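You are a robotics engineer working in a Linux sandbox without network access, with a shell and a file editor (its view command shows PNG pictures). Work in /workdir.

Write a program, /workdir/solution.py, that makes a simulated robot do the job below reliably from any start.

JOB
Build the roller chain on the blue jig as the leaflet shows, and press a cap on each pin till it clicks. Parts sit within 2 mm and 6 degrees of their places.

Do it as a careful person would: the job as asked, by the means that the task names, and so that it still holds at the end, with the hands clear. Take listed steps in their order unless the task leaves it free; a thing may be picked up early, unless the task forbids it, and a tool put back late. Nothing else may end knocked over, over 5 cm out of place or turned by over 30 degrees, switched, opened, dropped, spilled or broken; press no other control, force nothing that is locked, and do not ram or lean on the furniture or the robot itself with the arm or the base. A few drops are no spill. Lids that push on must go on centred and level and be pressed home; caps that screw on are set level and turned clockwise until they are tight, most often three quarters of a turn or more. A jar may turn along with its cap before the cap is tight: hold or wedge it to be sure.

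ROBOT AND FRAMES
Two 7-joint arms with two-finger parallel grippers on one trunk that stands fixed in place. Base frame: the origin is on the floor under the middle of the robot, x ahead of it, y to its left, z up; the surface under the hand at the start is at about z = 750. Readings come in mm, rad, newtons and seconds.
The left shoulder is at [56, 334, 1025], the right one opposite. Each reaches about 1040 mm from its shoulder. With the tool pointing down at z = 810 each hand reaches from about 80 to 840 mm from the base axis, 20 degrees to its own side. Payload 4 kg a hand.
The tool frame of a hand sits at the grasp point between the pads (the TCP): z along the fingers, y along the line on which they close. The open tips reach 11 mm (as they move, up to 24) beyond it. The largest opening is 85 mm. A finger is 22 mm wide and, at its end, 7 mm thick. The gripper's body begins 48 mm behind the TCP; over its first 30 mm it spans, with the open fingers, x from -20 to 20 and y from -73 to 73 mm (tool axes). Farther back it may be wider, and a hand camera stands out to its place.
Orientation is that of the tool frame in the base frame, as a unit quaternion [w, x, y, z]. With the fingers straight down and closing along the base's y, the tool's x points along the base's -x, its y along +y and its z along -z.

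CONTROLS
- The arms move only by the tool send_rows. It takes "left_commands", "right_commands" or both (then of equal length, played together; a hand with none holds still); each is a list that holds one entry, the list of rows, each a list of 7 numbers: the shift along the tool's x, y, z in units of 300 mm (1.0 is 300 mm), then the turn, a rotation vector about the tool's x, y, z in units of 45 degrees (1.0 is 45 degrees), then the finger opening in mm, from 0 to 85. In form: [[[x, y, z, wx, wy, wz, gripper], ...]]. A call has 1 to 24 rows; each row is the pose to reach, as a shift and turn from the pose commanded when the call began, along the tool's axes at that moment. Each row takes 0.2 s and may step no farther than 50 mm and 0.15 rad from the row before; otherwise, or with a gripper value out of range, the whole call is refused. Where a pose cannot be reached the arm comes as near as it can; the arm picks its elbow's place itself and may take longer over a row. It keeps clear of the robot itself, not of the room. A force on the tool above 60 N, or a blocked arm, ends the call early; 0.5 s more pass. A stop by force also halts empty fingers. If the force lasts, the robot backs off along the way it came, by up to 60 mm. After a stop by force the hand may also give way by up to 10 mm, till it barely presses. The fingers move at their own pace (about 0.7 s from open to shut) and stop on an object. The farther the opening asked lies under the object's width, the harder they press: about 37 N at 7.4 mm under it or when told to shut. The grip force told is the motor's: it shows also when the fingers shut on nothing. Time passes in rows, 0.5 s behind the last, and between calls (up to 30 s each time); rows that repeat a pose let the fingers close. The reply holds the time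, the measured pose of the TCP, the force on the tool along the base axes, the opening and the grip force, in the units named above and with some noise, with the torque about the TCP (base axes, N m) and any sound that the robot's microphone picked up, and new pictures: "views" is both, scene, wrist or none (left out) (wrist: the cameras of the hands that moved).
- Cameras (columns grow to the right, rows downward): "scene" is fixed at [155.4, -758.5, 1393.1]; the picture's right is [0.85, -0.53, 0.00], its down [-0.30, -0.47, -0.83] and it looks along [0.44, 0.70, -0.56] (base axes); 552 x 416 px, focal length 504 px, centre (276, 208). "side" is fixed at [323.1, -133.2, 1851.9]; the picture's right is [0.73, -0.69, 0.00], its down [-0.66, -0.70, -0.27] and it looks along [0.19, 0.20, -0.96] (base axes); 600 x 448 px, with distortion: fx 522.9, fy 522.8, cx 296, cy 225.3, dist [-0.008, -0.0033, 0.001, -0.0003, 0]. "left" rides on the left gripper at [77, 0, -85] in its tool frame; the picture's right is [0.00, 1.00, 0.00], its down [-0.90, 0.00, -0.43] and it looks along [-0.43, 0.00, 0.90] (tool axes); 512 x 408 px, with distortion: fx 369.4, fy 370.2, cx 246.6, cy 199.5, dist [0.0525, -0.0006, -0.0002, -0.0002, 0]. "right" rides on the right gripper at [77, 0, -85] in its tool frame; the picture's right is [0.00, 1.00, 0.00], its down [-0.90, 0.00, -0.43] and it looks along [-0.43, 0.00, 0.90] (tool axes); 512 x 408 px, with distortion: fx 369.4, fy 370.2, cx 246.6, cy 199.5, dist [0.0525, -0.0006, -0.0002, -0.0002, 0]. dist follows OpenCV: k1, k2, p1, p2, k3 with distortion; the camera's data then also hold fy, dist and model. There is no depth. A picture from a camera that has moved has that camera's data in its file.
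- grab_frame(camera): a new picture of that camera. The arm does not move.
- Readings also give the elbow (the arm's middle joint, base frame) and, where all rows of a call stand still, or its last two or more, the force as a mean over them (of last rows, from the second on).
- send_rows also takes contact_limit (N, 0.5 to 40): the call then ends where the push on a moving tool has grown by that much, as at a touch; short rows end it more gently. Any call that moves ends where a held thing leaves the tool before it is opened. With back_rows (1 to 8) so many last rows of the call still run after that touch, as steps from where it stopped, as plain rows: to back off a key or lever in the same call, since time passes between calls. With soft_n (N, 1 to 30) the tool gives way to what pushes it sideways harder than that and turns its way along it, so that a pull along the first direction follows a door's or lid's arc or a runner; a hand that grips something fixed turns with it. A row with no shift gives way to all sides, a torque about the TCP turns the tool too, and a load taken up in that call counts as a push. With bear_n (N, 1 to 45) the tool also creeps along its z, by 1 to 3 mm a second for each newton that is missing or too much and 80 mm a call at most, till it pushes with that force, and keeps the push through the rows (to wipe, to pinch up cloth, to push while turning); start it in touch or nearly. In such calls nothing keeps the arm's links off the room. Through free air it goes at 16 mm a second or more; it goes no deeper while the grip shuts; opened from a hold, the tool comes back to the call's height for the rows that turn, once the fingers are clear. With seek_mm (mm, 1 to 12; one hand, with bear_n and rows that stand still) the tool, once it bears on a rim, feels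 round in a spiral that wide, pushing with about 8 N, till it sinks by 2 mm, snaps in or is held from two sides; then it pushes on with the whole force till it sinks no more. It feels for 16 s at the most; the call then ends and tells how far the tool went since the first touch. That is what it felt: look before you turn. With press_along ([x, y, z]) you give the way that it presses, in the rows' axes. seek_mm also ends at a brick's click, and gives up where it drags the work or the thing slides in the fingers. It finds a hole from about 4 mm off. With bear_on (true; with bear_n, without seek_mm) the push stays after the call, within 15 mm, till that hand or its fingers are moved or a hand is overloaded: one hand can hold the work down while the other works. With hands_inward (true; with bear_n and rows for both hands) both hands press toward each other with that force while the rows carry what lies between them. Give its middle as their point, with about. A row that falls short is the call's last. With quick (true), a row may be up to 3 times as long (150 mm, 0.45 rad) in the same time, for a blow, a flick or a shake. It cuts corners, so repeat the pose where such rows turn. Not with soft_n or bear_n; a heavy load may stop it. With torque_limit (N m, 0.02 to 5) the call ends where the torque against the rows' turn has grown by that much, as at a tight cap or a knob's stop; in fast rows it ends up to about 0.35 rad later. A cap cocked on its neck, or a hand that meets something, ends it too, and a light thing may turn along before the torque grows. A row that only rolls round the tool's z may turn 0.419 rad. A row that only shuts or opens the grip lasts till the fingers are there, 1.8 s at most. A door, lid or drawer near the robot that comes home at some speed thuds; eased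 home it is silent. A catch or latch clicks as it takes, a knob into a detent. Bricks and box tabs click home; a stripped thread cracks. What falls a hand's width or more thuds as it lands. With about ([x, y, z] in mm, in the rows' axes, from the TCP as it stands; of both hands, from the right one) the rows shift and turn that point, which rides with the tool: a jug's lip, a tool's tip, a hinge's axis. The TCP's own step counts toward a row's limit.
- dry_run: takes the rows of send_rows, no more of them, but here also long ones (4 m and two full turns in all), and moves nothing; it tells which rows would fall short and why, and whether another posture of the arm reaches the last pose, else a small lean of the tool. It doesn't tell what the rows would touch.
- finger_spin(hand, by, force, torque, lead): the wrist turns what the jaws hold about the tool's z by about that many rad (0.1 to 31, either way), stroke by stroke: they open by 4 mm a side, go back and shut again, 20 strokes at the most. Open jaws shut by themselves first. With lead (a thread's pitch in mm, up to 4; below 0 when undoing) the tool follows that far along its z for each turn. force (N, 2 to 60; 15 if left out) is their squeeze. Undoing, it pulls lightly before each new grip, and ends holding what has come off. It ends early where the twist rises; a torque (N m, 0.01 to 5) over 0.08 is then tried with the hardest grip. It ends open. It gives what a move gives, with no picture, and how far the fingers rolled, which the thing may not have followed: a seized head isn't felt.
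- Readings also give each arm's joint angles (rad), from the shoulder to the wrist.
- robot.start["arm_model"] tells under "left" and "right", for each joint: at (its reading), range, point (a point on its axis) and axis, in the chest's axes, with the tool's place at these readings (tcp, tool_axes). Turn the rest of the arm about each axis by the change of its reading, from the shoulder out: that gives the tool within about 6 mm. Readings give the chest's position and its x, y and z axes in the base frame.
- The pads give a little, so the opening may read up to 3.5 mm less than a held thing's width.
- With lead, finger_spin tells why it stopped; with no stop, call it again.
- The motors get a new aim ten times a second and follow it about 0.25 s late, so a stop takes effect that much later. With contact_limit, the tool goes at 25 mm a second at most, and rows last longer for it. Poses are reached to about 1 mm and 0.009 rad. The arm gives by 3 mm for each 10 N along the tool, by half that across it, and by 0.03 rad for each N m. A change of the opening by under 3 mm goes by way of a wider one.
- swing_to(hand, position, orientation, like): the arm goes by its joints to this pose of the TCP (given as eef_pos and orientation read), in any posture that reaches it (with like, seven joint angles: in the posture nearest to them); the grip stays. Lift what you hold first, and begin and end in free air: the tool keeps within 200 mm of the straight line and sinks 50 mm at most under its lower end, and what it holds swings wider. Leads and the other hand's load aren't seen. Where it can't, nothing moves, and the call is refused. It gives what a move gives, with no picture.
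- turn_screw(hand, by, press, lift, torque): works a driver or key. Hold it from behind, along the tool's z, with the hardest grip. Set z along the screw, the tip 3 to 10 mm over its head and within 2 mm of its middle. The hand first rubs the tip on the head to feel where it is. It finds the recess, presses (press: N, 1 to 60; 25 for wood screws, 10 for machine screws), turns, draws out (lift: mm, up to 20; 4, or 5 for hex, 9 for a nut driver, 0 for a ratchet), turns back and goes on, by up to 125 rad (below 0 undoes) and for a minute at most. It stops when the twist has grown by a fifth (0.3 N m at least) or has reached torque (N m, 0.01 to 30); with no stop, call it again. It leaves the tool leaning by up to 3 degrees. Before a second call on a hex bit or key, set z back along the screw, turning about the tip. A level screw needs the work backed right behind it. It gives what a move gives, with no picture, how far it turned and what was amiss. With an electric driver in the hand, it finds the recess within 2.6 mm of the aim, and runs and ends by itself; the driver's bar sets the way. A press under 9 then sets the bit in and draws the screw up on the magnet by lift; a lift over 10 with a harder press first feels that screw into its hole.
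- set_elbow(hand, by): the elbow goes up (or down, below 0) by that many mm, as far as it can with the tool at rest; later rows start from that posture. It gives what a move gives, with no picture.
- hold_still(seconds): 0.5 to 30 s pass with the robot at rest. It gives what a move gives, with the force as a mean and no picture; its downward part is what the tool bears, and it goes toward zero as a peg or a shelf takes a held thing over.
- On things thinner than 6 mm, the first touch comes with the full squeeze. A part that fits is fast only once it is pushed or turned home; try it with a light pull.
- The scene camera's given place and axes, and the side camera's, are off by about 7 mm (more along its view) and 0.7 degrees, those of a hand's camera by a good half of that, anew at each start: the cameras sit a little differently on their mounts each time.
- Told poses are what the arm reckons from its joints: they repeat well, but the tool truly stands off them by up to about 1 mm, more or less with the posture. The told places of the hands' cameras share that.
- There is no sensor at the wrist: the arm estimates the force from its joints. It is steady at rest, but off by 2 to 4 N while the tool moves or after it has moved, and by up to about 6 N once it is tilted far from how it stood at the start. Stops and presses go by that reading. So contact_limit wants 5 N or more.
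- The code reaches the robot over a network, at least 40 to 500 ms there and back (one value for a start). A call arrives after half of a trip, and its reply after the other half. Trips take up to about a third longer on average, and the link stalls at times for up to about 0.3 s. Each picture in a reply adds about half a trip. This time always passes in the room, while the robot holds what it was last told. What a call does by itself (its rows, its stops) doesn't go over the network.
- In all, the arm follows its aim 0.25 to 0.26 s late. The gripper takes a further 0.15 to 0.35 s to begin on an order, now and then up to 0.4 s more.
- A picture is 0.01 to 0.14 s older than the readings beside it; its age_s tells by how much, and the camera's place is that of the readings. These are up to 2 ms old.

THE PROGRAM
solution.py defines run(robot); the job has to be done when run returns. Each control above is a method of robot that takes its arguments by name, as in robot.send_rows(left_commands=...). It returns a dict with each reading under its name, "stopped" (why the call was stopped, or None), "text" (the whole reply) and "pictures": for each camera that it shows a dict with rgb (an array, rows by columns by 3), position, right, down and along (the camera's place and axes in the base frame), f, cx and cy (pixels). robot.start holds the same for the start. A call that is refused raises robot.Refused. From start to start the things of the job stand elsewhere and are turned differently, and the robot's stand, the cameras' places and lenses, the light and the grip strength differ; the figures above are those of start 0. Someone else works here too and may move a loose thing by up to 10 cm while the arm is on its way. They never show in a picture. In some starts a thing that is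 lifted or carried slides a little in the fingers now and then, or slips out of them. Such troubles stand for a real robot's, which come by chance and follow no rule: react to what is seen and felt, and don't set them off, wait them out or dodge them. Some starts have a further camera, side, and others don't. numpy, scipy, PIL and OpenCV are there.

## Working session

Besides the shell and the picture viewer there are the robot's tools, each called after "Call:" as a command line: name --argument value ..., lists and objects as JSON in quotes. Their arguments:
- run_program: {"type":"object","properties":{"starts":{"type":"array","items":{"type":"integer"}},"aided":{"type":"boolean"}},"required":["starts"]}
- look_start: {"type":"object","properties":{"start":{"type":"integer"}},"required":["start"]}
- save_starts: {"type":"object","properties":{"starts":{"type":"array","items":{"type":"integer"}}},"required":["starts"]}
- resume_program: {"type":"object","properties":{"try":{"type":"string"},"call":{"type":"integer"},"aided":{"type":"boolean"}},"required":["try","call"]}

Start 0 reads:
t: 0.0
left_eef_pos: [453.7, 299.3, 1097.1]
left_orientation: [0.001, -0.001, 1.0, 0.0]
left_contact_force: [0.0, 0.0, 0.0]
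left_torque: [0.0, 0.0, 0.0]
left_opening: 85.2
left_finger_force: 0.0
left_joint angles: [-0.726, 0.408, -1.203, 1.449, 0.379, 1.539, 2.683]
left_elbow: [174.0, 444.0, 1413.0]
right_eef_pos: [444.9, -114.3, 1062.7]
right_orientation: [-0.001, 0.0, 1.0, 0.0]
right_contact_force: [0.0, 0.0, 0.0]
right_torque: [0.0, 0.0, 0.0]
right_opening: 85.2
right_finger_force: 0.0
right_joint angles: [0.091, 0.384, -0.621, 1.403, 0.22, 1.426, 2.431]
right_elbow: [213.8, -321.9, 1416.1]
chest position: [0.1, 0.0, 1025.0]
chest axes: [[1.0, 0.0004, 0.0], [-0.0004, 1.0, 0.0], [0.0, 0.0, 1.0]]
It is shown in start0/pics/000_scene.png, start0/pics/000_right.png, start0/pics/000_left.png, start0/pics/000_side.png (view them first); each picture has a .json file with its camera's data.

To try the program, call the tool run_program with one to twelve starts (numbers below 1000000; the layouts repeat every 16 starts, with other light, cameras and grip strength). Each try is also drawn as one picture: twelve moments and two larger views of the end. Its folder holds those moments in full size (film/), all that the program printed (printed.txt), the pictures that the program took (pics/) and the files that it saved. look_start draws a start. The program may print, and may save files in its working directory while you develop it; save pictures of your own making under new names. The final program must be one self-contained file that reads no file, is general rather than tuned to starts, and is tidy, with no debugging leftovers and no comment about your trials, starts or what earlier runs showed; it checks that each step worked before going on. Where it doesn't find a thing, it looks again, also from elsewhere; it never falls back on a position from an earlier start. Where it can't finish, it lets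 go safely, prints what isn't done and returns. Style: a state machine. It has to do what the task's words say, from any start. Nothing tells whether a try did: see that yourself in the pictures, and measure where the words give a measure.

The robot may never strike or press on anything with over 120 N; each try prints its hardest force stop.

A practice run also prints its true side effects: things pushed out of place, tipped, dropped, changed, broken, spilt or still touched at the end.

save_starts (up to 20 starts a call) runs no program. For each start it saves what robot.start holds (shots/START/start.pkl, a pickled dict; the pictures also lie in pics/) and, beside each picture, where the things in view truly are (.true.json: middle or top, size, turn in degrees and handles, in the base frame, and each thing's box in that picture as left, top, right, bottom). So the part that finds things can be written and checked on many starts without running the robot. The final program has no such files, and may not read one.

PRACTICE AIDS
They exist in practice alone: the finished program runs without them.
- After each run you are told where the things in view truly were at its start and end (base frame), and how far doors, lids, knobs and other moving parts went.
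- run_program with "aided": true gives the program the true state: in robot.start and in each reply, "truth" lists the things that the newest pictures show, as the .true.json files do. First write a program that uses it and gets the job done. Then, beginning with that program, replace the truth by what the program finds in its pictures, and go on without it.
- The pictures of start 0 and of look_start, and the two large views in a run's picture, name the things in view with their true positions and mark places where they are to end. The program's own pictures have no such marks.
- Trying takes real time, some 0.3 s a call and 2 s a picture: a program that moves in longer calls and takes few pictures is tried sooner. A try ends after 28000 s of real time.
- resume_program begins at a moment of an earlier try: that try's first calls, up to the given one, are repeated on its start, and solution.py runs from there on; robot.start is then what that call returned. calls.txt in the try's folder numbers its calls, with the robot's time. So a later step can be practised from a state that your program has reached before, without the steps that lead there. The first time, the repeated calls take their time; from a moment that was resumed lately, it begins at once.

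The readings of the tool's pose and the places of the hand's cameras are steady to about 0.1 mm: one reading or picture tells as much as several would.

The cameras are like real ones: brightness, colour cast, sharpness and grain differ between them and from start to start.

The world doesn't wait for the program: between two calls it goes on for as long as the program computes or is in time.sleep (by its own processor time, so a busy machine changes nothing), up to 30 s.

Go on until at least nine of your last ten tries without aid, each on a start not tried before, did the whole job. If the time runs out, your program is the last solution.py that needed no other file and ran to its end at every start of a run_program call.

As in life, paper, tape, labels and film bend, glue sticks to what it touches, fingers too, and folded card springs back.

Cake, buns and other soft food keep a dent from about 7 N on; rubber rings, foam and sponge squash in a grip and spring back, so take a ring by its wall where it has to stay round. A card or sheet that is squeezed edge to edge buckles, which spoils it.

```bash
cd /workdir; ls -laR . | head -60; nproc; free -g; python3 -V
```

```text
.:
total 16
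drwxr-xr-x  4 agent agent 4096 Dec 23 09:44 .
drwxr-xr-x 22 root  root  4096 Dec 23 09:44 ..
drwxr-xr-x  2 agent agent 4096 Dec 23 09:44 pics
drwxr-xr-x  3 agent agent 4096 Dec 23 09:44 start0

./pics:
total 8
drwxr-xr-x 2 agent agent 4096 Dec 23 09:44 .
drwxr-xr-x 4 agent agent 4096 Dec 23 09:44 ..

./start0:
total 12
drwxr-xr-x 3 agent agent 4096 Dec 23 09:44 .
drwxr-xr-x 4 agent agent 4096 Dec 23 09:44 ..
drwxr-xr-x 2 agent agent 4096 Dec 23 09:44 pics

./start0/pics:
total 1260
drwxr-xr-x 2 agent agent   4096 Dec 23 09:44 .
drwxr-xr-x 3 agent agent   4096 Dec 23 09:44 ..
-rw-r--r-- 1 agent agent    274 Jan  1  1970 000_left.json
-rw-r--r-- 1 agent agent 264392 Jan  1  1970 000_left.png
-rw-r--r-- 1 agent agent    274 Jan  1  1970 000_right.json
-rw-r--r-- 1 agent agent 266461 Jan  1  1970 000_right.png
-rw-r--r-- 1 agent agent    197 Jan  1  1970 000_scene.json
-rw-r--r-- 1 agent agent 358340 Jan  1  1970 000_scene.png
-rw-r--r-- 1 agent agent    274 Jan  1  1970 000_side.json
-rw-r--r-- 1 agent agent 367687 Jan  1  1970 000_side.png
2
               total        used        free      shared  buff/cache   available
Mem:               3           0           3           0           0           3
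Swap:              0           0           0
Python 3.13.15
```

View /workdir/start0/pics/000_scene.png

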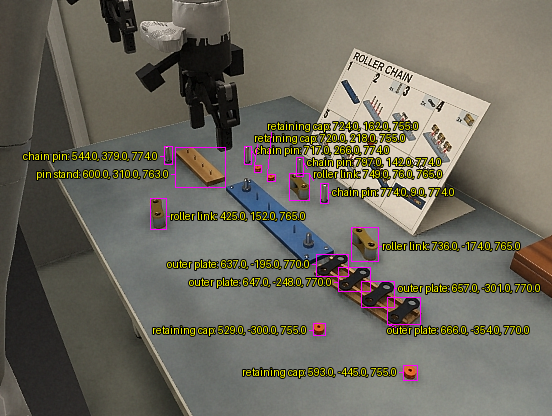

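View /workdir/start0/pics/000_right.png

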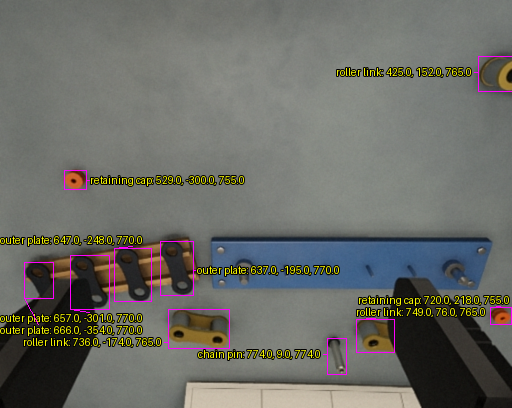

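View /workdir/start0/pics/000_left.png

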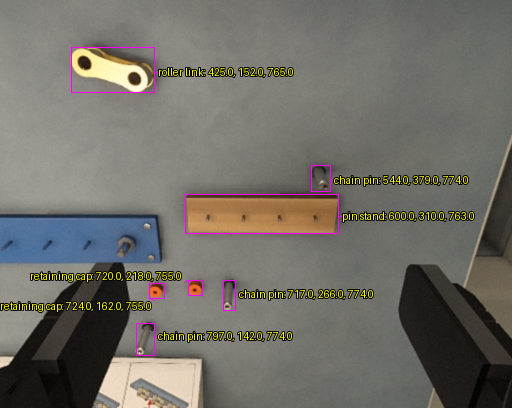

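View /workdir/start0/pics/000_side.png

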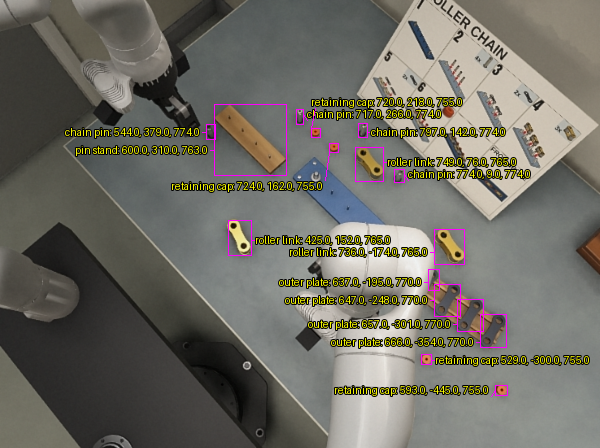

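Call:
save_starts --starts '[0,1,2,3,4,5,6,7,8,9,10,11,12,13,14,15]'

```text
shots/0: start.pkl, pics/000_scene.true.json, pics/000_right.true.json, pics/000_left.true.json, pics/000_side.true.json
shots/1: start.pkl, pics/000_scene.true.json, pics/000_right.true.json, pics/000_left.true.json, pics/000_side.true.json
shots/2: start.pkl, pics/000_scene.true.json, pics/000_right.true.json, pics/000_left.true.json, pics/000_side.true.json
shots/3: start.pkl, pics/000_scene.true.json, pics/000_right.true.json, pics/000_left.true.json, pics/000_side.true.json
shots/4: start.pkl, pics/000_scene.true.json, pics/000_right.true.json, pics/000_left.true.json, pics/000_side.true.json
shots/5: start.pkl, pics/000_scene.true.json, pics/000_right.true.json, pics/000_left.true.json, pics/000_side.true.json
shots/6: start.pkl, pics/000_scene.true.json, pics/000_right.true.json, pics/000_left.true.json, pics/000_side.true.json
shots/7: start.pkl, pics/000_scene.true.json, pics/000_right.true.json, pics/000_left.true.json, pics/000_side.true.json
shots/8: start.pkl, pics/000_scene.true.json, pics/000_right.true.json, pics/000_left.true.json, pics/000_side.true.json
shots/9: start.pkl, pics/000_scene.true.json, pics/000_right.true.json, pics/000_left.true.json, pics/000_side.true.json
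shots/10: start.pkl, pics/000_scene.true.json, pics/000_right.true.json, pics/000_left.true.json, pics/000_side.true.json
shots/11: start.pkl, pics/000_scene.true.json, pics/000_right.true.json, pics/000_left.true.json, pics/000_side.true.json
shots/12: start.pkl, pics/000_scene.true.json, pics/000_right.true.json, pics/000_left.true.json, pics/000_side.true.json
shots/13: start.pkl, pics/000_scene.true.json, pics/000_right.true.json, pics/000_left.true.json, pics/000_side.true.json
shots/14: start.pkl, pics/000_scene.true.json, pics/000_right.true.json, pics/000_left.true.json, pics/000_side.true.json
shots/15: start.pkl, pics/000_scene.true.json, pics/000_right.true.json, pics/000_left.true.json, pics/000_side.true.json
```

```bash
cd /workdir; cat start0/pics/*.json; ls -R shots | head -40
```

```text
{"position": [376.8, 299.4, 1181.2], "right": [-0.0017, 1.0, -0.0003], "down": [0.9022, 0.0016, 0.4313], "along": [0.4313, 0.0004, -0.9022], "f": 369.4, "cx": 246.6, "cy": 199.5, "fy": 370.2, "dist": [0.0525, -0.0006, -0.0002, -0.0002, 0], "model": "radial", "age_s": 0.124}{"position": [367.6, -114.7, 1146.5], "right": [-0.0008, 1.0, 0.0009], "down": [0.9036, 0.0004, 0.4285], "along": [0.4285, 0.0011, -0.9036], "f": 369.4, "cx": 246.6, "cy": 199.5, "fy": 370.2, "dist": [0.0525, -0.0006, -0.0002, -0.0002, 0], "model": "radial", "age_s": 0.105}{"position": [155.4, -758.5, 1393.1], "right": [0.8452, -0.5344, 0.0], "down": [-0.2996, -0.4738, -0.8281], "along": [0.4426, 0.6999, -0.5606], "f": 504.0, "cx": 276.0, "cy": 208.0, "age_s": 0.114}{"position": [323.1, -133.2, 1851.9], "right": [0.726, -0.6877, 0.0], "down": [-0.6618, -0.6987, -0.2717], "along": [0.1868, 0.1972, -0.9624], "f": 522.9, "cx": 296.0, "cy": 225.3, "fy": 522.8, "dist": [-0.008, -0.0033, 0.001, -0.0003, 0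], "model": "radial", "age_s": 0.097}shots:
0
1
10
11
12
13
14
15
2
3
4
5
6
7
8
9

shots/0:
pics
start.pkl

shots/0/pics:
000_left.json
000_left.png
000_left.true.json
000_right.json
000_right.png
000_right.true.json
000_scene.json
000_scene.png
000_scene.true.json
000_side.json
000_side.png
000_side.true.json

shots/1:
pics
start.pkl
```

```bash
cd /workdir; cat shots/0/pics/000_scene.true.json; echo; python3 -c "
import pickle
s=pickle.load(open('shots/0/start.pkl','rb'))
for k,v in s.items():
    if k=='pictures':
        for c,p in v.items(): print(c,{a:(b if a!='rgb' else b.shape) for a,b in p.items()})
    else: print(k,':',v)
"; python3 -m pip list 2>/dev/null
```

```text
{"time_s": 0.0, "things": [{"name": "chain pin", "centre": [544.0, 379.0, 774.0], "size": [18.0, 18.0, 48.0], "yaw": -107.0, "tilt": 0, "foot_top_z": [750.0, 798.0], "box": [164, 146, 172, 164]}, {"name": "outer plate", "centre": [637.0, -195.0, 770.0], "size": [76.0, 25.0, 4.0], "yaw": 10.0, "tilt": 0, "foot_top_z": [768.0, 772.0], "box": [316, 254, 348, 276]}, {"name": "chain pin", "centre": [797.0, 142.0, 774.0], "size": [18.0, 18.0, 48.0], "yaw": 79.0, "tilt": 0, "foot_top_z": [750.0, 798.0], "box": [296, 157, 303, 176]}, {"name": "outer plate", "centre": [647.0, -248.0, 770.0], "size": [76.0, 25.0, 4.0], "yaw": 10.0, "tilt": 0, "foot_top_z": [768.0, 772.0], "box": [338, 267, 370, 291]}, {"name": "chain pin", "centre": [717.0, 266.0, 774.0], "size": [18.0, 18.0, 48.0], "yaw": 118.0, "tilt": 0, "foot_top_z": [750.0, 798.0], "box": [244, 146, 251, 164]}, {"name": "outer plate", "centre": [657.0, -301.0, 770.0], "size": [76.0, 25.0, 4.0], "yaw": 10.0, "tilt": 0, "foot_top_z": [768.0, 772.0], "box": [361, 281, 394, 307]}, {"name": "chain pin", "centre": [774.0, 9.0, 774.0], "size": [18.0, 18.0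, 48.0], "yaw": -17.0, "tilt": 0, "foot_top_z": [750.0, 798.0], "box": [320, 183, 328, 203]}, {"name": "outer plate", "centre": [666.0, -354.0, 770.0], "size": [76.0, 25.0, 4.0], "yaw": 10.0, "tilt": 0, "foot_top_z": [768.0, 772.0], "box": [387, 297, 420, 324]}, {"name": "roller link", "centre": [425.0, 152.0, 765.0], "size": [76.0, 25.0, 31.0], "yaw": 74.0, "tilt": 0, "foot_top_z": [750.0, 781.0], "box": [150, 198, 166, 229]}, {"name": "roller link", "centre": [749.0, 76.0, 765.0], "size": [76.0, 25.0, 31.0], "yaw": -99.0, "tilt": 0, "foot_top_z": [750.0, 781.0], "box": [289, 173, 309, 200]}, {"name": "roller link", "centre": [736.0, -174.0, 765.0], "size": [76.0, 25.0, 31.0], "yaw": 78.0, "tilt": 0, "foot_top_z": [750.0, 781.0], "box": [351, 227, 378, 261]}, {"name": "retaining cap", "centre": [720.0, 218.0, 755.0], "size": [19.0, 19.0, 10.0], "yaw": 159.0, "tilt": 0, "foot_top_z": [750.0, 760.0], "box": [254, 165, 261, 172]}, {"name": "retaining cap", "centre": [724.0, 162.0, 755.0], "size": [19.0, 19.0, 10.0], "yaw": -104.0, "tilt": 0, "foot_top_z": [750.0, 760.0], "box": [267, 174, 275, 181]}, {"name": "retaining cap", "centre": [593.0, -445.0, 755.0], "size": [19.0, 19.0, 10.0], "yaw": 119.0, "tilt": 0, "foot_top_z": [750.0, 760.0], "box": [403, 365, 417, 380]}, {"name": "retaining cap", "centre": [529.0, -300.0, 755.0], "size": [19.0, 19.0, 10.0], "yaw": -139.0, "tilt": 0, "foot_top_z": [750.0, 760.0], "box": [313, 323, 325, 335]}, {"name": "pin stand", "centre": [600.0, 310.0, 763.0], "size": [190.0, 50.0, 26.0], "yaw": -90.0, "tilt": 0, "foot_top_z": [750.0, 776.0], "box": [175, 147, 225, 187]}]}
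stopped : None
text : t: 0.0
left_eef_pos: [453.7, 299.3, 1097.1]
left_orientation: [0.001, -0.001, 1.0, 0.0]
left_contact_force: [0.0, 0.0, 0.0]
left_torque: [0.0, 0.0, 0.0]
left_opening: 85.2
left_finger_force: 0.0
left_joint angles: [-0.726, 0.408, -1.203, 1.449, 0.379, 1.539, 2.683]
left_elbow: [174.0, 444.0, 1413.0]
right_eef_pos: [444.9, -114.3, 1062.7]
right_orientation: [-0.001, 0.0, 1.0, 0.0]
right_contact_force: [0.0, 0.0, 0.0]
right_torque: [0.0, 0.0, 0.0]
right_opening: 85.2
right_finger_force: 0.0
right_joint angles: [0.091, 0.384, -0.621, 1.403, 0.22, 1.426, 2.431]
right_elbow: [213.8, -321.9, 1416.1]
chest position: [0.1, 0.0, 1025.0]
chest axes: [[1.0, 0.0004, 0.0], [-0.0004, 1.0, 0.0], [0.0, 0.0, 1.0]]
t : 0.0
left_eef_pos : [453.7, 299.3, 1097.1]
left_orientation : [0.001, -0.001, 1.0, 0.0]
left_contact_force : [0.0, 0.0, 0.0]
left_torque : [0.0, 0.0, 0.0]
left_opening : 85.2
left_finger_force : 0.0
left_joint angles : [-0.726, 0.408, -1.203, 1.449, 0.379, 1.539, 2.683]
left_elbow : [174.0, 444.0, 1413.0]
right_eef_pos : [444.9, -114.3, 1062.7]
right_orientation : [-0.001, 0.0, 1.0, 0.0]
right_contact_force : [0.0, 0.0, 0.0]
right_torque : [0.0, 0.0, 0.0]
right_opening : 85.2
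right_finger_force : 0.0
right_joint angles : [0.091, 0.384, -0.621, 1.403, 0.22, 1.426, 2.431]
right_elbow : [213.8, -321.9, 1416.1]
chest position : [0.1, 0.0, 1025.0]
chest axes : [[1.0, 0.0004, 0.0], [-0.0004, 1.0, 0.0], [0.0, 0.0, 1.0]]
scene {'position': array([ 155.4, -758.5, 1393.1]), 'right': array([ 0.8452, -0.5344,  0.    ]), 'down': array([-0.2996, -0.4738, -0.8281]), 'along': array([ 0.4426,  0.6999, -0.5606]), 'f': 504.0, 'cx': 276.0, 'cy': 208.0, 'age_s': 0.114, 'rgb': (416, 552, 3)}
right {'position': array([ 367.6, -114.7, 1146.5]), 'right': array([-8.e-04,  1.e+00,  9.e-04]), 'down': array([9.036e-01, 4.000e-04, 4.285e-01]), 'along': array([ 0.4285,  0.0011, -0.9036]), 'f': 369.4, 'cx': 246.6, 'cy': 199.5, 'fy': 370.2, 'dist': array([ 0.0525, -0.0006, -0.0002, -0.0002,  0.    ]), 'model': 'radial', 'age_s': 0.105, 'rgb': (408, 512, 3)}
left {'position': array([ 376.8,  299.4, 1181.2]), 'right': array([-1.7e-03,  1.0e+00, -3.0e-04]), 'down': array([0.9022, 0.0016, 0.4313]), 'along': array([ 4.313e-01,  4.000e-04, -9.022e-01]), 'f': 369.4, 'cx': 246.6, 'cy': 199.5, 'fy': 370.2, 'dist': array([ 0.0525, -0.0006, -0.0002, -0.0002,  0.    ]), 'model': 'radial', 'age_s': 0.124, 'rgb': (408, 512, 3)}
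side {'position': array([ 323.1, -133.2, 1851.9]), 'right': array([ 0.726 , -0.6877,  0.    ]), 'down': array([-0.6618, -0.6987, -0.2717]), 'along': array([ 0.1868,  0.1972, -0.9624]), 'f': 522.9, 'cx': 296.0, 'cy': 225.3, 'fy': 522.8, 'dist': array([-0.008 , -0.0033,  0.001 , -0.0003,  0.    ]), 'model': 'radial', 'age_s': 0.097, 'rgb': (448, 600, 3)}
arm_model : {'left': {'at': [-0.72623, 0.40753, -1.20288, 1.44827, 0.37909, 1.5399, 2.68205], 'range': [[-3.05433, 3.05433], [-2.19911, 2.19911], [-3.05433, 3.05433], [0.03491, 2.53073], [-3.05433, 3.05433], [-2.04204, 2.04204], [-3.05433, 3.05433]], 'point': [[60.0, 330.0, -128.4], [56.4, 334.0, 0.0], [114.5, 394.2, 193.1], [174.3, 444.2, 388.7], [358.6, 346.6, 384.9], [453.5, 299.6, 381.8], [453.6, 299.3, 214.4]], 'axis': [[0.0, 0.0, -1.0], [-0.6641, 0.7476, 0.0], [0.2964, 0.2632, 0.9181], [0.4016, 0.8378, -0.3699], [0.8963, -0.4425, -0.0293], [0.4427, 0.8967, 0.0], [0.0015, -0.0007, -1.0]], 'slides': [False, False, False, False, False, False, False], 'tcp': [453.8, 299.2, 72.3], 'tool_axes': [[-1.0, -0.0009, -0.0015], [-0.0009, 1.0, -0.0007], [0.0015, -0.0007, -1.0]]}, 'right': {'at': [0.09163, 0.38345, -0.62151, 1.40342, 0.22044, 1.42576, 2.43107], 'range': [[-3.05433, 3.05433], [-2.19911, 2.19911], [-3.05433, 3.05433], [0.03491, 2.53073], [-3.05433, 3.05433], [-2.04204, 2.04204], [-3.05433, 3.05433]], 'point': [[60.0, -330.0, -128.4], [60.5, -335.4, 0.0], [139.5, -334.5, 195.1], [213.9, -322.5, 391.6], [366.3, -183.1, 362.7], [445.7, -114.6, 347.3], [445.2, -114.4, 179.8]], 'axis': [[0.0, 0.0, 1.0], [-0.0915, 0.9958, 0.0], [-0.3726, -0.0342, -0.9274], [-0.6121, 0.7602, 0.2178], [-0.7499, -0.6454, 0.1454], [-0.6522, 0.7581, 0.0016], [0.0018, -0.0006, 1.0]], 'slides': [False, False, False, False, False, False, False], 'tcp':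 [445.0, -114.3, 37.8], 'tool_axes': [[-1.0, 0.0002, 0.0018], [0.0002, 1.0, 0.0006], [-0.0018, 0.0006, -1.0]]}}
```

```bash
cd /workdir; python3 -c "
from PIL import Image
import numpy as np
for g in range(4):
    W=Image.new('RGB',(552*2*1,416*2))
    for i in range(4):
        W.paste(Image.open(f'shots/{g*4+i}/pics/000_scene.png'),((i%2)*552,(i//2)*416))
    W.save(f'pics/scene{g}.png')
"
```

```text
(no output)
```

View /workdir/pics/scene0.png

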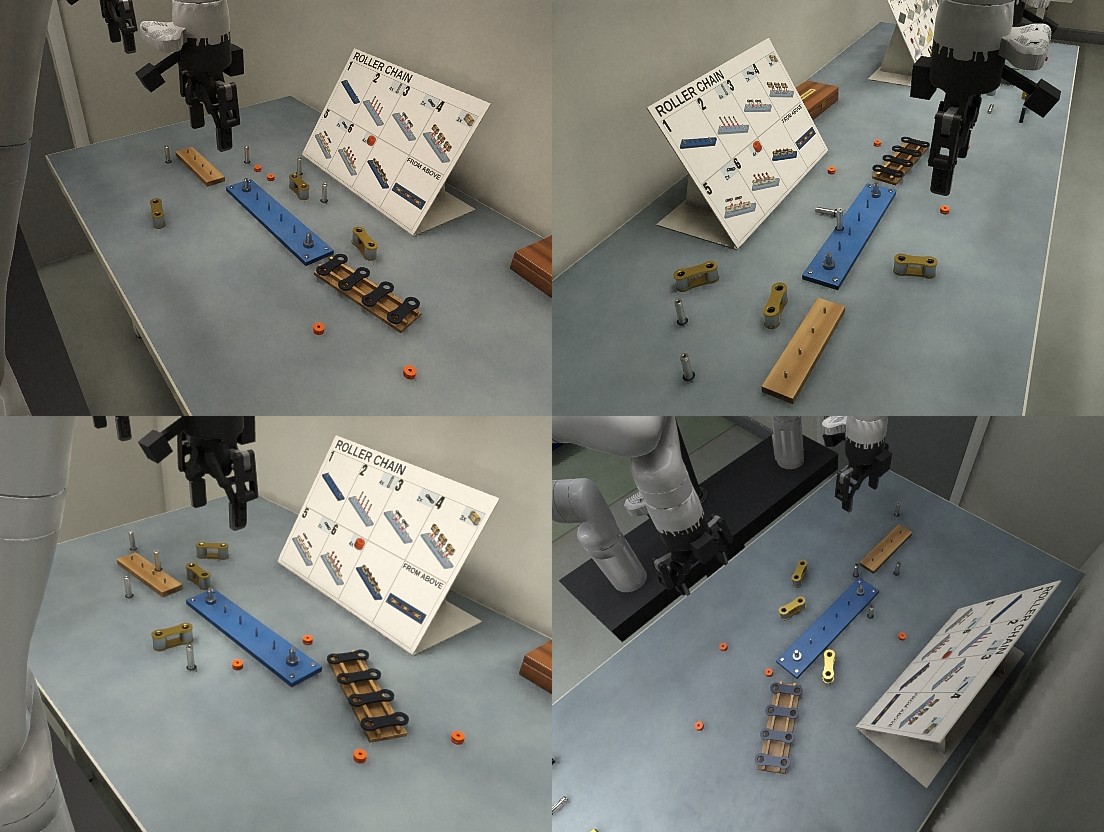

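View /workdir/pics/scene1.png

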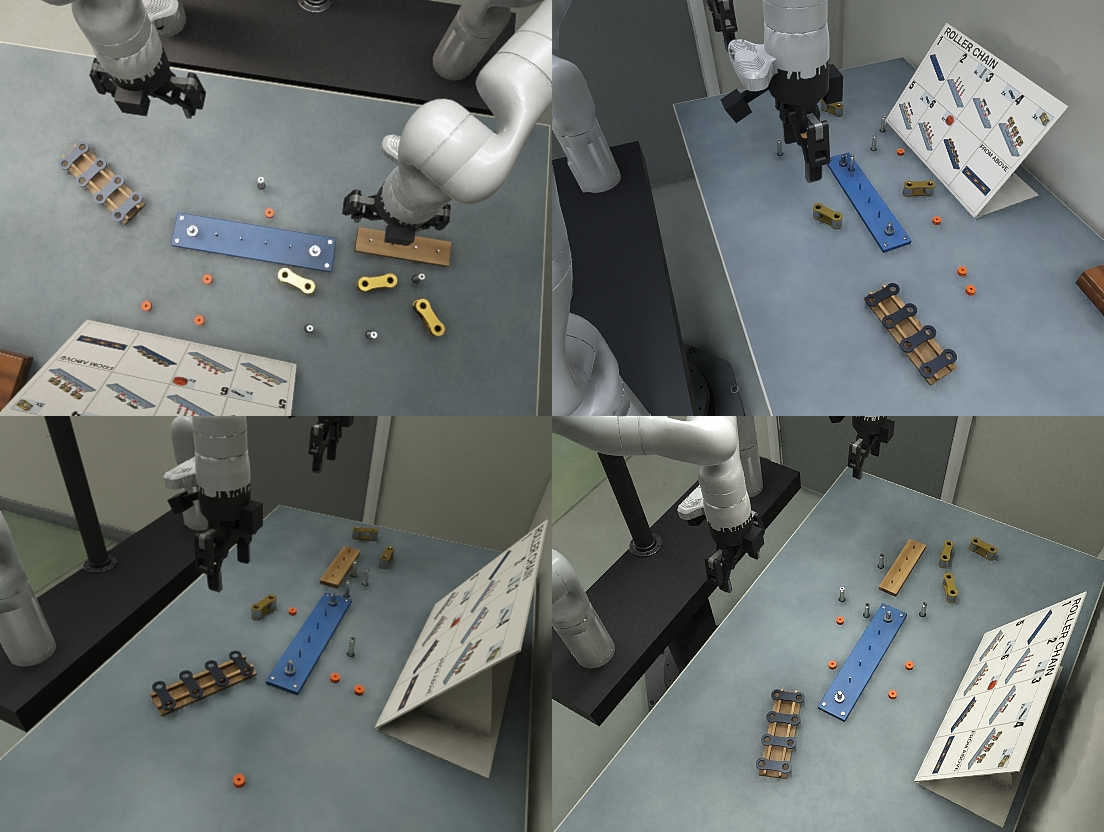

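View /workdir/pics/scene2.png

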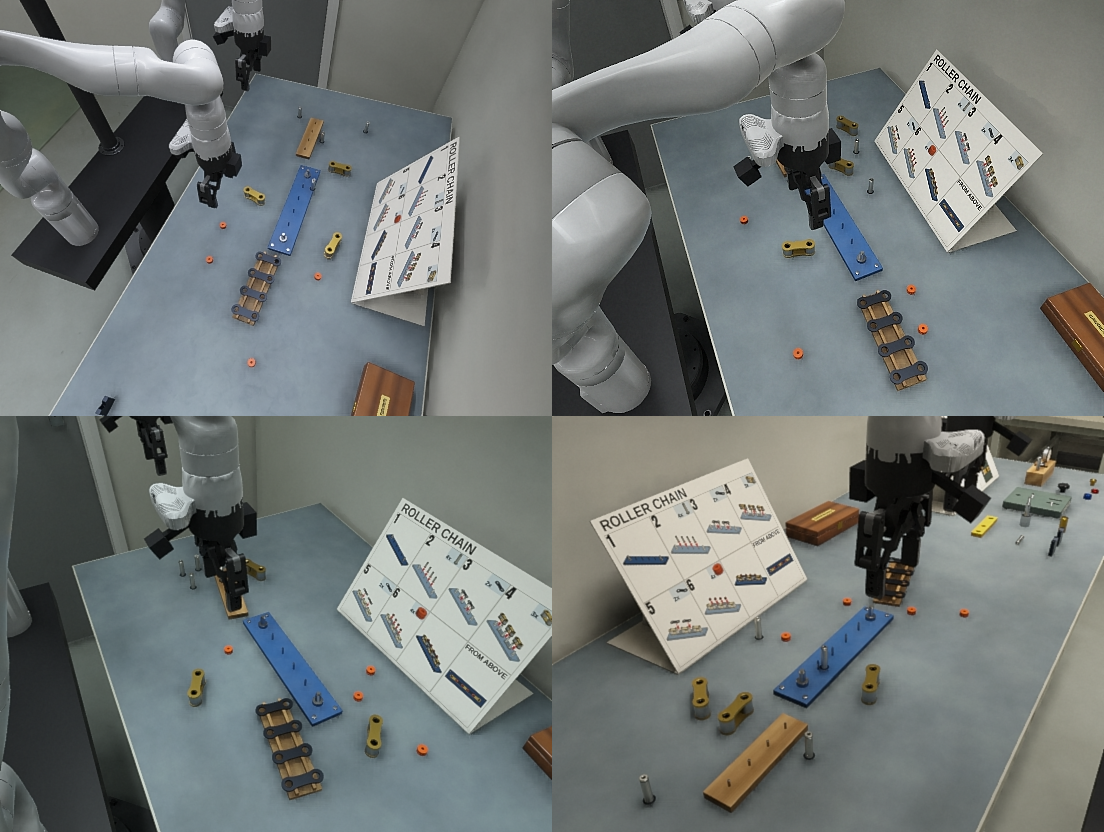

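View /workdir/pics/scene3.png

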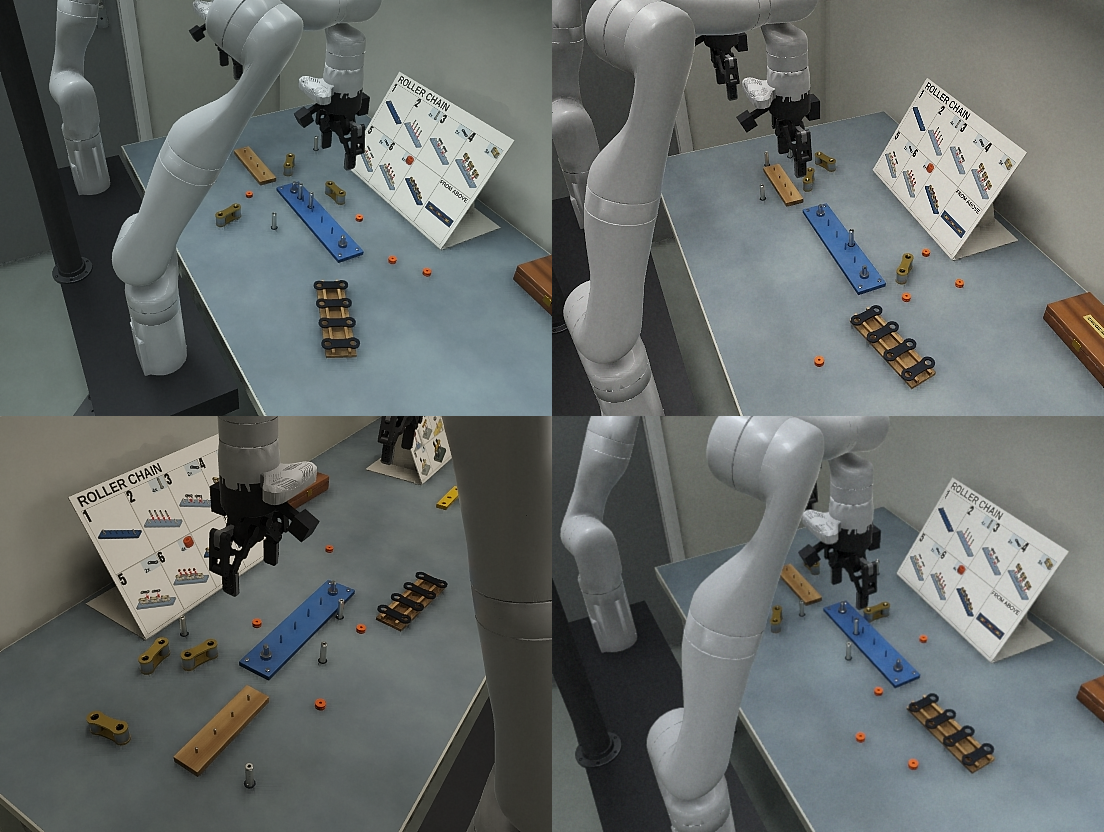

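```bash
cd /workdir; cat > tr.py <<'E'
import json,glob,sys,pickle
def truth(s):
    out={}
    for f in sorted(glob.glob(f'shots/{s}/pics/*.true.json')):
        for t in json.load(open(f))['things']:
            out[(t['name'],tuple(t['centre']))]=t
    return sorted(out.values(),key=lambda t:(t['name'],t['centre'][1]))
if __name__=='__main__':
  for s in sys.argv[1:]:
    st=pickle.load(open(f'shots/{s}/start.pkl','rb'))
    print('START',s,list(st['pictures']),st['left_eef_pos'],st['right_eef_pos'],st['chest position'])
    by={}
    for t in truth(s):
        by.setdefault(t['name'],[]).append(f"({t['centre'][0]:.0f},{t['centre'][1]:.0f},{t['centre'][2]:.0f}|{t['yaw']:.0f}"+(f" TILT{t['tilt']}" if t['tilt'] else '')+')')
    for k,v in by.items(): print('  ',k,' '.join(v))
E
python3 tr.py $(seq 0 15)
```

```text
START 0 ['scene', 'right', 'left', 'side'] [453.7, 299.3, 1097.1] [444.9, -114.3, 1062.7] [0.1, 0.0, 1025.0]
   chain pin (774,9,774|-17) (797,142,774|79) (717,266,774|118) (544,379,774|-107)
   outer plate (666,-354,770|10) (657,-301,770|10) (647,-248,770|10) (637,-195,770|10)
   pin stand (600,310,763|-90)
   retaining cap (593,-445,755|119) (529,-300,755|-139) (724,162,755|-104) (720,218,755|159)
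   roller link (736,-174,765|78) (749,76,765|-99) (425,152,765|74)
START 1 ['scene', 'right', 'left', 'side'] [439.9, 135.2, 1073.1] [460.4, -289.4, 1027.6] [0.0, -0.1, 1024.7]
   chain pin (716,-124,757|100 TILT93) (664,-72,786|-141) (806,243,774|-179) (733,326,774|-42)
   outer plate (626,-470,770|-6) (632,-416,770|-6) (638,-363,770|-6) (644,-309,770|-6)
   plate rest (635,-389,759|-96)
   retaining cap (510,-526,755|-107) (719,-451,755|-106) (772,-281,755|-68) (492,-231,755|42)
   roller link (498,-24,765|15) (839,156,765|-132) (680,161,765|103)
START 2 ['scene', 'right', 'left', 'side'] [436.0, 146.3, 1098.9] [416.9, -194.3, 1070.1] [-0.1, 0.1, 1024.7]
   chain pin (403,-108,774|-137) (429,170,774|-145) (520,208,788|-43) (535,354,774|-43)
   outer plate (550,-417,770|-25) (573,-368,770|-25) (596,-319,770|-25) (619,-271,770|-25)
   pin stand (502,221,763|-88)
   retaining cap (621,-500,755|-155) (481,-433,755|129) (611,-176,755|31) (468,-154,755|15)
   roller link (417,-26,765|167) (574,132,765|90) (663,211,765|136)
START 3 ['scene', 'right', 'left', 'side'] [538.4, 72.6, 1042.1] [457.0, -293.9, 1061.2] [0.1, -0.1, 1024.9]
   chain pin (652,-1,774|-53) (540,80,774|70) (623,157,774|-70) (493,342,774|176)
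   outer plate (716,-430,770|33) (687,-385,770|33) (658,-339,770|33) (629,-294,770|33)
   pin stand (550,210,763|-90)
   retaining cap (534,-481,755|-117) (428,-310,755|-108) (563,-286,755|14) (751,1,755|67)
   roller link (666,-185,765|127) (487,-120,765|76) (425,-23,765|-67)
START 4 ['scene', 'right', 'left', 'side'] [514.1, 176.2, 1016.5] [420.3, -186.6, 1101.0] [0.0, 0.1, 1024.8]
   chain pin (419,-45,774|-50) (691,96,774|-7) (683,216,774|-19) (560,294,774|-179)
   outer plate (424,-442,770|-33) (453,-397,770|-33) (483,-352,770|-33) (513,-307,770|-33)
   pin stand (500,260,763|-90)
   retaining cap (701,-226,755|178) (710,-118,755|-86) (629,-118,755|95) (475,-18,755|93)
   roller link (605,58,765|-108) (582,215,765|107) (632,323,765|40)
START 5 ['scene', 'right', 'left', 'side'] [406.0, 214.9, 1108.3] [419.6, -187.9, 1106.9] [0.1, 0.0, 1024.7]
   chain pin (649,104,786|-164) (746,170,774|-1) (807,235,774|-17) (506,245,774|156)
   outer plate (573,-418,770|9) (565,-364,770|9) (557,-311,770|9) (549,-257,770|9)
   plate rest (561,-338,759|-81)
   retaining cap (722,-308,755|-34) (733,-262,755|54) (761,-121,755|-120) (805,129,755|-63)
   roller link (531,-21,765|-56) (771,-21,765|161) (713,380,765|122)
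START 6 ['scene', 'right', 'left', 'side'] [490.1, 234.9, 1037.1] [499.3, -214.5, 1005.4] [-0.1, -0.1, 1024.9]
   chain pin (680,-53,774|-67) (606,142,774|-127) (632,212,774|76) (594,236,774|99)
   outer plate (406,-327,770|-33) (436,-281,770|-33) (465,-236,770|-33) (494,-190,770|-33)
   plate rest (450,-258,759|-123)
   retaining cap (612,-411,755|-110) (727,-144,755|2) (674,-134,755|-25) (512,24,755|-3)
   roller link (450,-1,765|-107) (652,344,765|-92) (560,449,765|17)
START 7 ['scene', 'right', 'left', 'side'] [466.3, 279.9, 1034.1] [426.9, -170.2, 1096.5] [0.1, 0.0, 1024.8]
   chain pin (586,76,774|-39) (509,90,774|-157) (707,146,774|-72) (547,236,774|-116)
   outer plate (595,-370,770|21) (576,-319,770|21) (557,-269,770|21) (538,-218,770|21)
   pin stand (600,260,763|-90)
   retaining cap (738,-93,755|-131) (582,-92,755|138) (740,-6,755|-75) (537,29,755|-74)
   roller link (736,247,765|123) (684,349,765|100) (763,414,765|-8)
START 8 ['scene', 'right', 'left', 'side'] [437.9, 140.9, 1053.7] [498.8, -215.8, 1014.6] [-0.1, 0.1, 1024.9]
   chain pin (671,39,786|-180) (644,260,774|-45) (532,355,774|21) (781,360,774|153)
   outer plate (617,-403,770|-2) (618,-349,770|-2) (620,-295,770|-2) (621,-241,770|-2)
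   plate rest (619,-322,759|-92)
   retaining cap (673,-507,755|-121) (463,-293,755|0) (766,-240,755|-142) (453,-176,755|-111)
   roller link (782,-137,765|-102) (506,-50,765|-14) (733,148,765|0)
START 9 ['scene', 'right', 'left', 'side'] [453.7, 70.2, 1081.9] [447.7, -308.6, 1068.3] [0.0, -0.1, 1025.0]
   chain pin (712,-78,774|16) (534,44,774|157) (748,76,774|86) (452,129,774|170)
   outer plate (554,-531,770|-5) (558,-477,770|-5) (562,-423,770|-5) (567,-370,770|-5)
   pin stand (550,160,763|-90)
   retaining cap (630,-463,755|126) (380,-407,755|119) (656,-375,755|-60) (382,-38,755|-127)
   roller link (471,-180,765|-17) (679,34,765|-56) (769,180,765|116)
START 10 ['scene', 'right', 'left', 'side'] [474.9, 349.6, 1057.0] [431.3, -158.5, 1075.6] [-0.0, 0.1, 1024.9]
   chain pin (568,231,788|74) (495,255,774|-152) (489,319,774|-141) (534,323,774|170)
   outer plate (479,-351,770|-9) (487,-298,770|-9) (496,-244,770|-9) (505,-191,770|-9)
   plate rest (492,-271,759|-99)
   retaining cap (710,-392,755|49) (675,-235,755|-117) (739,-189,755|42) (489,5,755|-21)
   roller link (643,-331,765|-130) (387,-73,765|61) (662,239,765|-67)
START 11 ['scene', 'right', 'left', 'side'] [442.9, 123.1, 1073.0] [490.8, -233.9, 1045.8] [0.0, -0.1, 1024.7]
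   chain pin (801,-50,774|6) (631,-22,786|87) (542,163,774|99) (685,348,774|-108)
   outer plate (692,-473,770|15) (678,-421,770|15) (664,-369,770|15) (650,-316,770|15)
   pin stand (600,210,763|-90)
   retaining cap (486,-347,755|-129) (584,-297,755|-82) (720,-258,755|-51) (755,-76,755|-39)
   roller link (537,-23,765|-69) (687,157,765|94) (761,159,765|-45)
START 12 ['scene', 'right', 'left', 'side'] [426.4, 171.9, 1082.7] [484.3, -246.8, 1050.7] [-0.1, 0.1, 1024.8]
   chain pin (427,-73,774|85) (544,-50,786|-132) (538,-2,786|-3) (708,215,774|-4)
   outer plate (377,-474,770|-24) (399,-425,770|-24) (420,-375,770|-24) (442,-326,770|-24)
   pin stand (500,210,763|-90)
   retaining cap (669,-373,755|-139) (622,-304,755|-117) (640,-135,755|31) (428,83,755|115)
   roller link (634,-22,765|95) (338,10,765|-164) (586,156,765|-125)
START 13 ['scene', 'right', 'left', 'side'] [410.9, 206.7, 1099.4] [444.7, -116.9, 1081.7] [0.1, -0.1, 1024.9]
   chain pin (608,-59,786|-91) (479,222,774|120) (545,377,774|154) (623,394,774|70)
   outer plate (565,-439,770|10) (556,-386,770|10) (547,-333,770|10) (537,-280,770|10)
   pin stand (550,260,763|-90)
   retaining cap (405,-337,755|-131) (778,-267,755|-112) (647,-257,755|125) (765,-148,755|-30)
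   roller link (684,-184,765|45) (622,241,765|59) (701,308,765|-68)
START 14 ['scene', 'right', 'left', 'side'] [487.8, 240.7, 1036.3] [490.3, -235.1, 1055.5] [0.1, -0.1, 1024.7]
   chain pin (490,-60,774|33) (451,74,774|-102) (718,169,774|108) (402,369,774|101)
   outer plate (380,-277,770|-5) (385,-223,770|-5) (390,-170,770|-5) (395,-116,770|-5)
   pin stand (500,310,763|-90)
   retaining cap (643,-276,755|47) (434,-49,755|45) (618,59,755|156) (396,173,755|84)
   roller link (643,206,765|-107) (711,258,765|98) (649,425,765|10)
START 15 ['scene', 'right', 'left', 'side'] [504.8, 200.1, 1055.1] [440.1, -133.5, 1042.9] [-0.2, 0.1, 1024.9]
   chain pin (516,-19,774|133) (572,39,786|30) (498,184,774|46) (772,251,774|39)
   outer plate (581,-396,770|3) (578,-342,770|3) (575,-288,770|3) (572,-234,770|3)
   pin stand (550,310,763|-90)
   retaining cap (465,-346,755|-17) (412,-239,755|-104) (516,-148,755|52) (711,-51,755|179)
   roller link (663,86,765|-1) (426,185,765|59) (626,371,765|-92)
```

Call:
look_start --start 1

```text
t: 0.0
left_eef_pos: [439.9, 135.2, 1073.1]
left_orientation: [0.001, -0.001, 1.0, -0.001]
left_contact_force: [0.0, 0.0, 0.0]
left_torque: [0.0, 0.0, 0.0]
left_opening: 85.0
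left_finger_force: 0.0
left_joint angles: [0.106, 0.323, -0.515, 1.428, 0.159, 1.431, 2.519]
left_elbow: [190.1, 321.9, 1424.9]
right_eef_pos: [460.4, -289.4, 1027.6]
right_orientation: [0.0, 0.0, 1.0, 0.0]
right_contact_force: [0.0, 0.0, 0.0]
right_torque: [0.0, 0.0, 0.0]
right_opening: 85.0
right_finger_force: 0.1
right_joint angles: [-0.749, 0.675, -1.491, 1.606, 0.675, 1.494, 2.36]
right_elbow: [240.9, -514.1, 1357.0]
chest position: [0.0, -0.1, 1024.7]
chest axes: [[1.0, 0.0004, 0.0], [-0.0004, 1.0, 0.0], [0.0, 0.0, 1.0]]
pictures: runs/002_start1/pics/000_scene.png, runs/002_start1/pics/000_right.png, runs/002_start1/pics/000_left.png, runs/002_start1/pics/000_side.png
```

View /workdir/runs/002_start1/pics/000_scene.png

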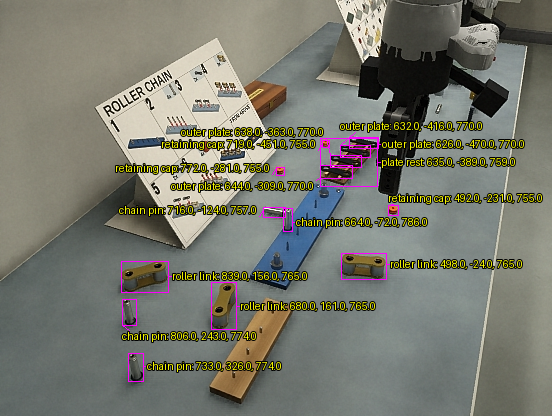

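```bash
cd /workdir; python3 -c "
from PIL import Image
W=Image.new('RGB',(1024,816))
for i,n in enumerate(['shots/1/pics/000_right.png','shots/1/pics/000_left.png','shots/2/pics/000_right.png','shots/2/pics/000_left.png']):
    W.paste(Image.open(n),((i%2)*512,(i//2)*408))
W.save('pics/a.png')
"; cat shots/1/pics/000_scene.true.json
```

```text
{"time_s": 0.0, "things": [{"name": "chain pin", "centre": [664.0, -72.0, 786.0], "size": [18.0, 18.0, 48.0], "yaw": -141.0, "tilt": 0, "foot_top_z": [762.0, 810.0], "box": [283, 208, 292, 231]}, {"name": "outer plate", "centre": [644.0, -309.0, 770.0], "size": [76.0, 25.0, 4.0], "yaw": -6.0, "tilt": 0, "foot_top_z": [768.0, 772.0], "box": [320, 165, 352, 178]}, {"name": "chain pin", "centre": [733.0, 326.0, 774.0], "size": [18.0, 18.0, 48.0], "yaw": -42.0, "tilt": 0, "foot_top_z": [750.0, 798.0], "box": [128, 353, 143, 381]}, {"name": "outer plate", "centre": [638.0, -363.0, 770.0], "size": [76.0, 25.0, 4.0], "yaw": -6.0, "tilt": 0, "foot_top_z": [768.0, 772.0], "box": [330, 155, 361, 167]}, {"name": "chain pin", "centre": [716.0, -124.0, 757.0], "size": [18.0, 18.0, 48.0], "yaw": 100.0, "tilt": 93, "foot_top_z": [744.0, 770.0], "box": [263, 207, 285, 217]}, {"name": "outer plate", "centre": [632.0, -416.0, 770.0], "size": [76.0, 25.0, 4.0], "yaw": -6.0, "tilt": 0, "foot_top_z": [768.0, 772.0], "box": [340, 145, 370, 157]}, {"name": "chain pin", "centre": [806.0, 243.0, 774.0], "size": [18.0, 18.0, 48.0], "yaw": -179.0, "tilt": 0, "foot_top_z": [750.0, 798.0], "box": [122, 299, 136, 325]}, {"name": "outer plate", "centre": [626.0, -470.0, 770.0], "size": [76.0, 25.0, 4.0], "yaw": -6.0, "tilt": 0, "foot_top_z": [768.0, 772.0], "box": [349, 137, 378, 148]}, {"name": "roller link", "centre": [498.0, -24.0, 765.0], "size": [76.0, 25.0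, 31.0], "yaw": 15.0, "tilt": 0, "foot_top_z": [750.0, 781.0], "box": [341, 253, 386, 279]}, {"name": "roller link", "centre": [680.0, 161.0, 765.0], "size": [76.0, 25.0, 31.0], "yaw": 103.0, "tilt": 0, "foot_top_z": [750.0, 781.0], "box": [211, 282, 236, 329]}, {"name": "roller link", "centre": [839.0, 156.0, 765.0], "size": [76.0, 25.0, 31.0], "yaw": -132.0, "tilt": 0, "foot_top_z": [750.0, 781.0], "box": [121, 261, 168, 292]}, {"name": "retaining cap", "centre": [772.0, -281.0, 755.0], "size": [19.0, 19.0, 10.0], "yaw": -68.0, "tilt": 0, "foot_top_z": [750.0, 760.0], "box": [276, 167, 284, 175]}, {"name": "retaining cap", "centre": [719.0, -451.0, 755.0], "size": [19.0, 19.0, 10.0], "yaw": -106.0, "tilt": 0, "foot_top_z": [750.0, 760.0], "box": [322, 140, 329, 147]}, {"name": "retaining cap", "centre": [510.0, -526.0, 755.0], "size": [19.0, 19.0, 10.0], "yaw": -107.0, "tilt": 0, "foot_top_z": [750.0, 760.0]}, {"name": "retaining cap", "centre": [492.0, -231.0, 755.0], "size": [19.0, 19.0, 10.0], "yaw": 42.0, "tilt": 0, "foot_top_z": [750.0, 760.0], "box": [388, 205, 398, 215]}, {"name": "plate rest", "centre": [635.0, -389.0, 759.0], "size": [200.0, 60.0, 18.0], "yaw": -96.0, "tilt": 0, "foot_top_z": [750.0, 768.0], "box": [320, 138, 377, 186]}]}
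```

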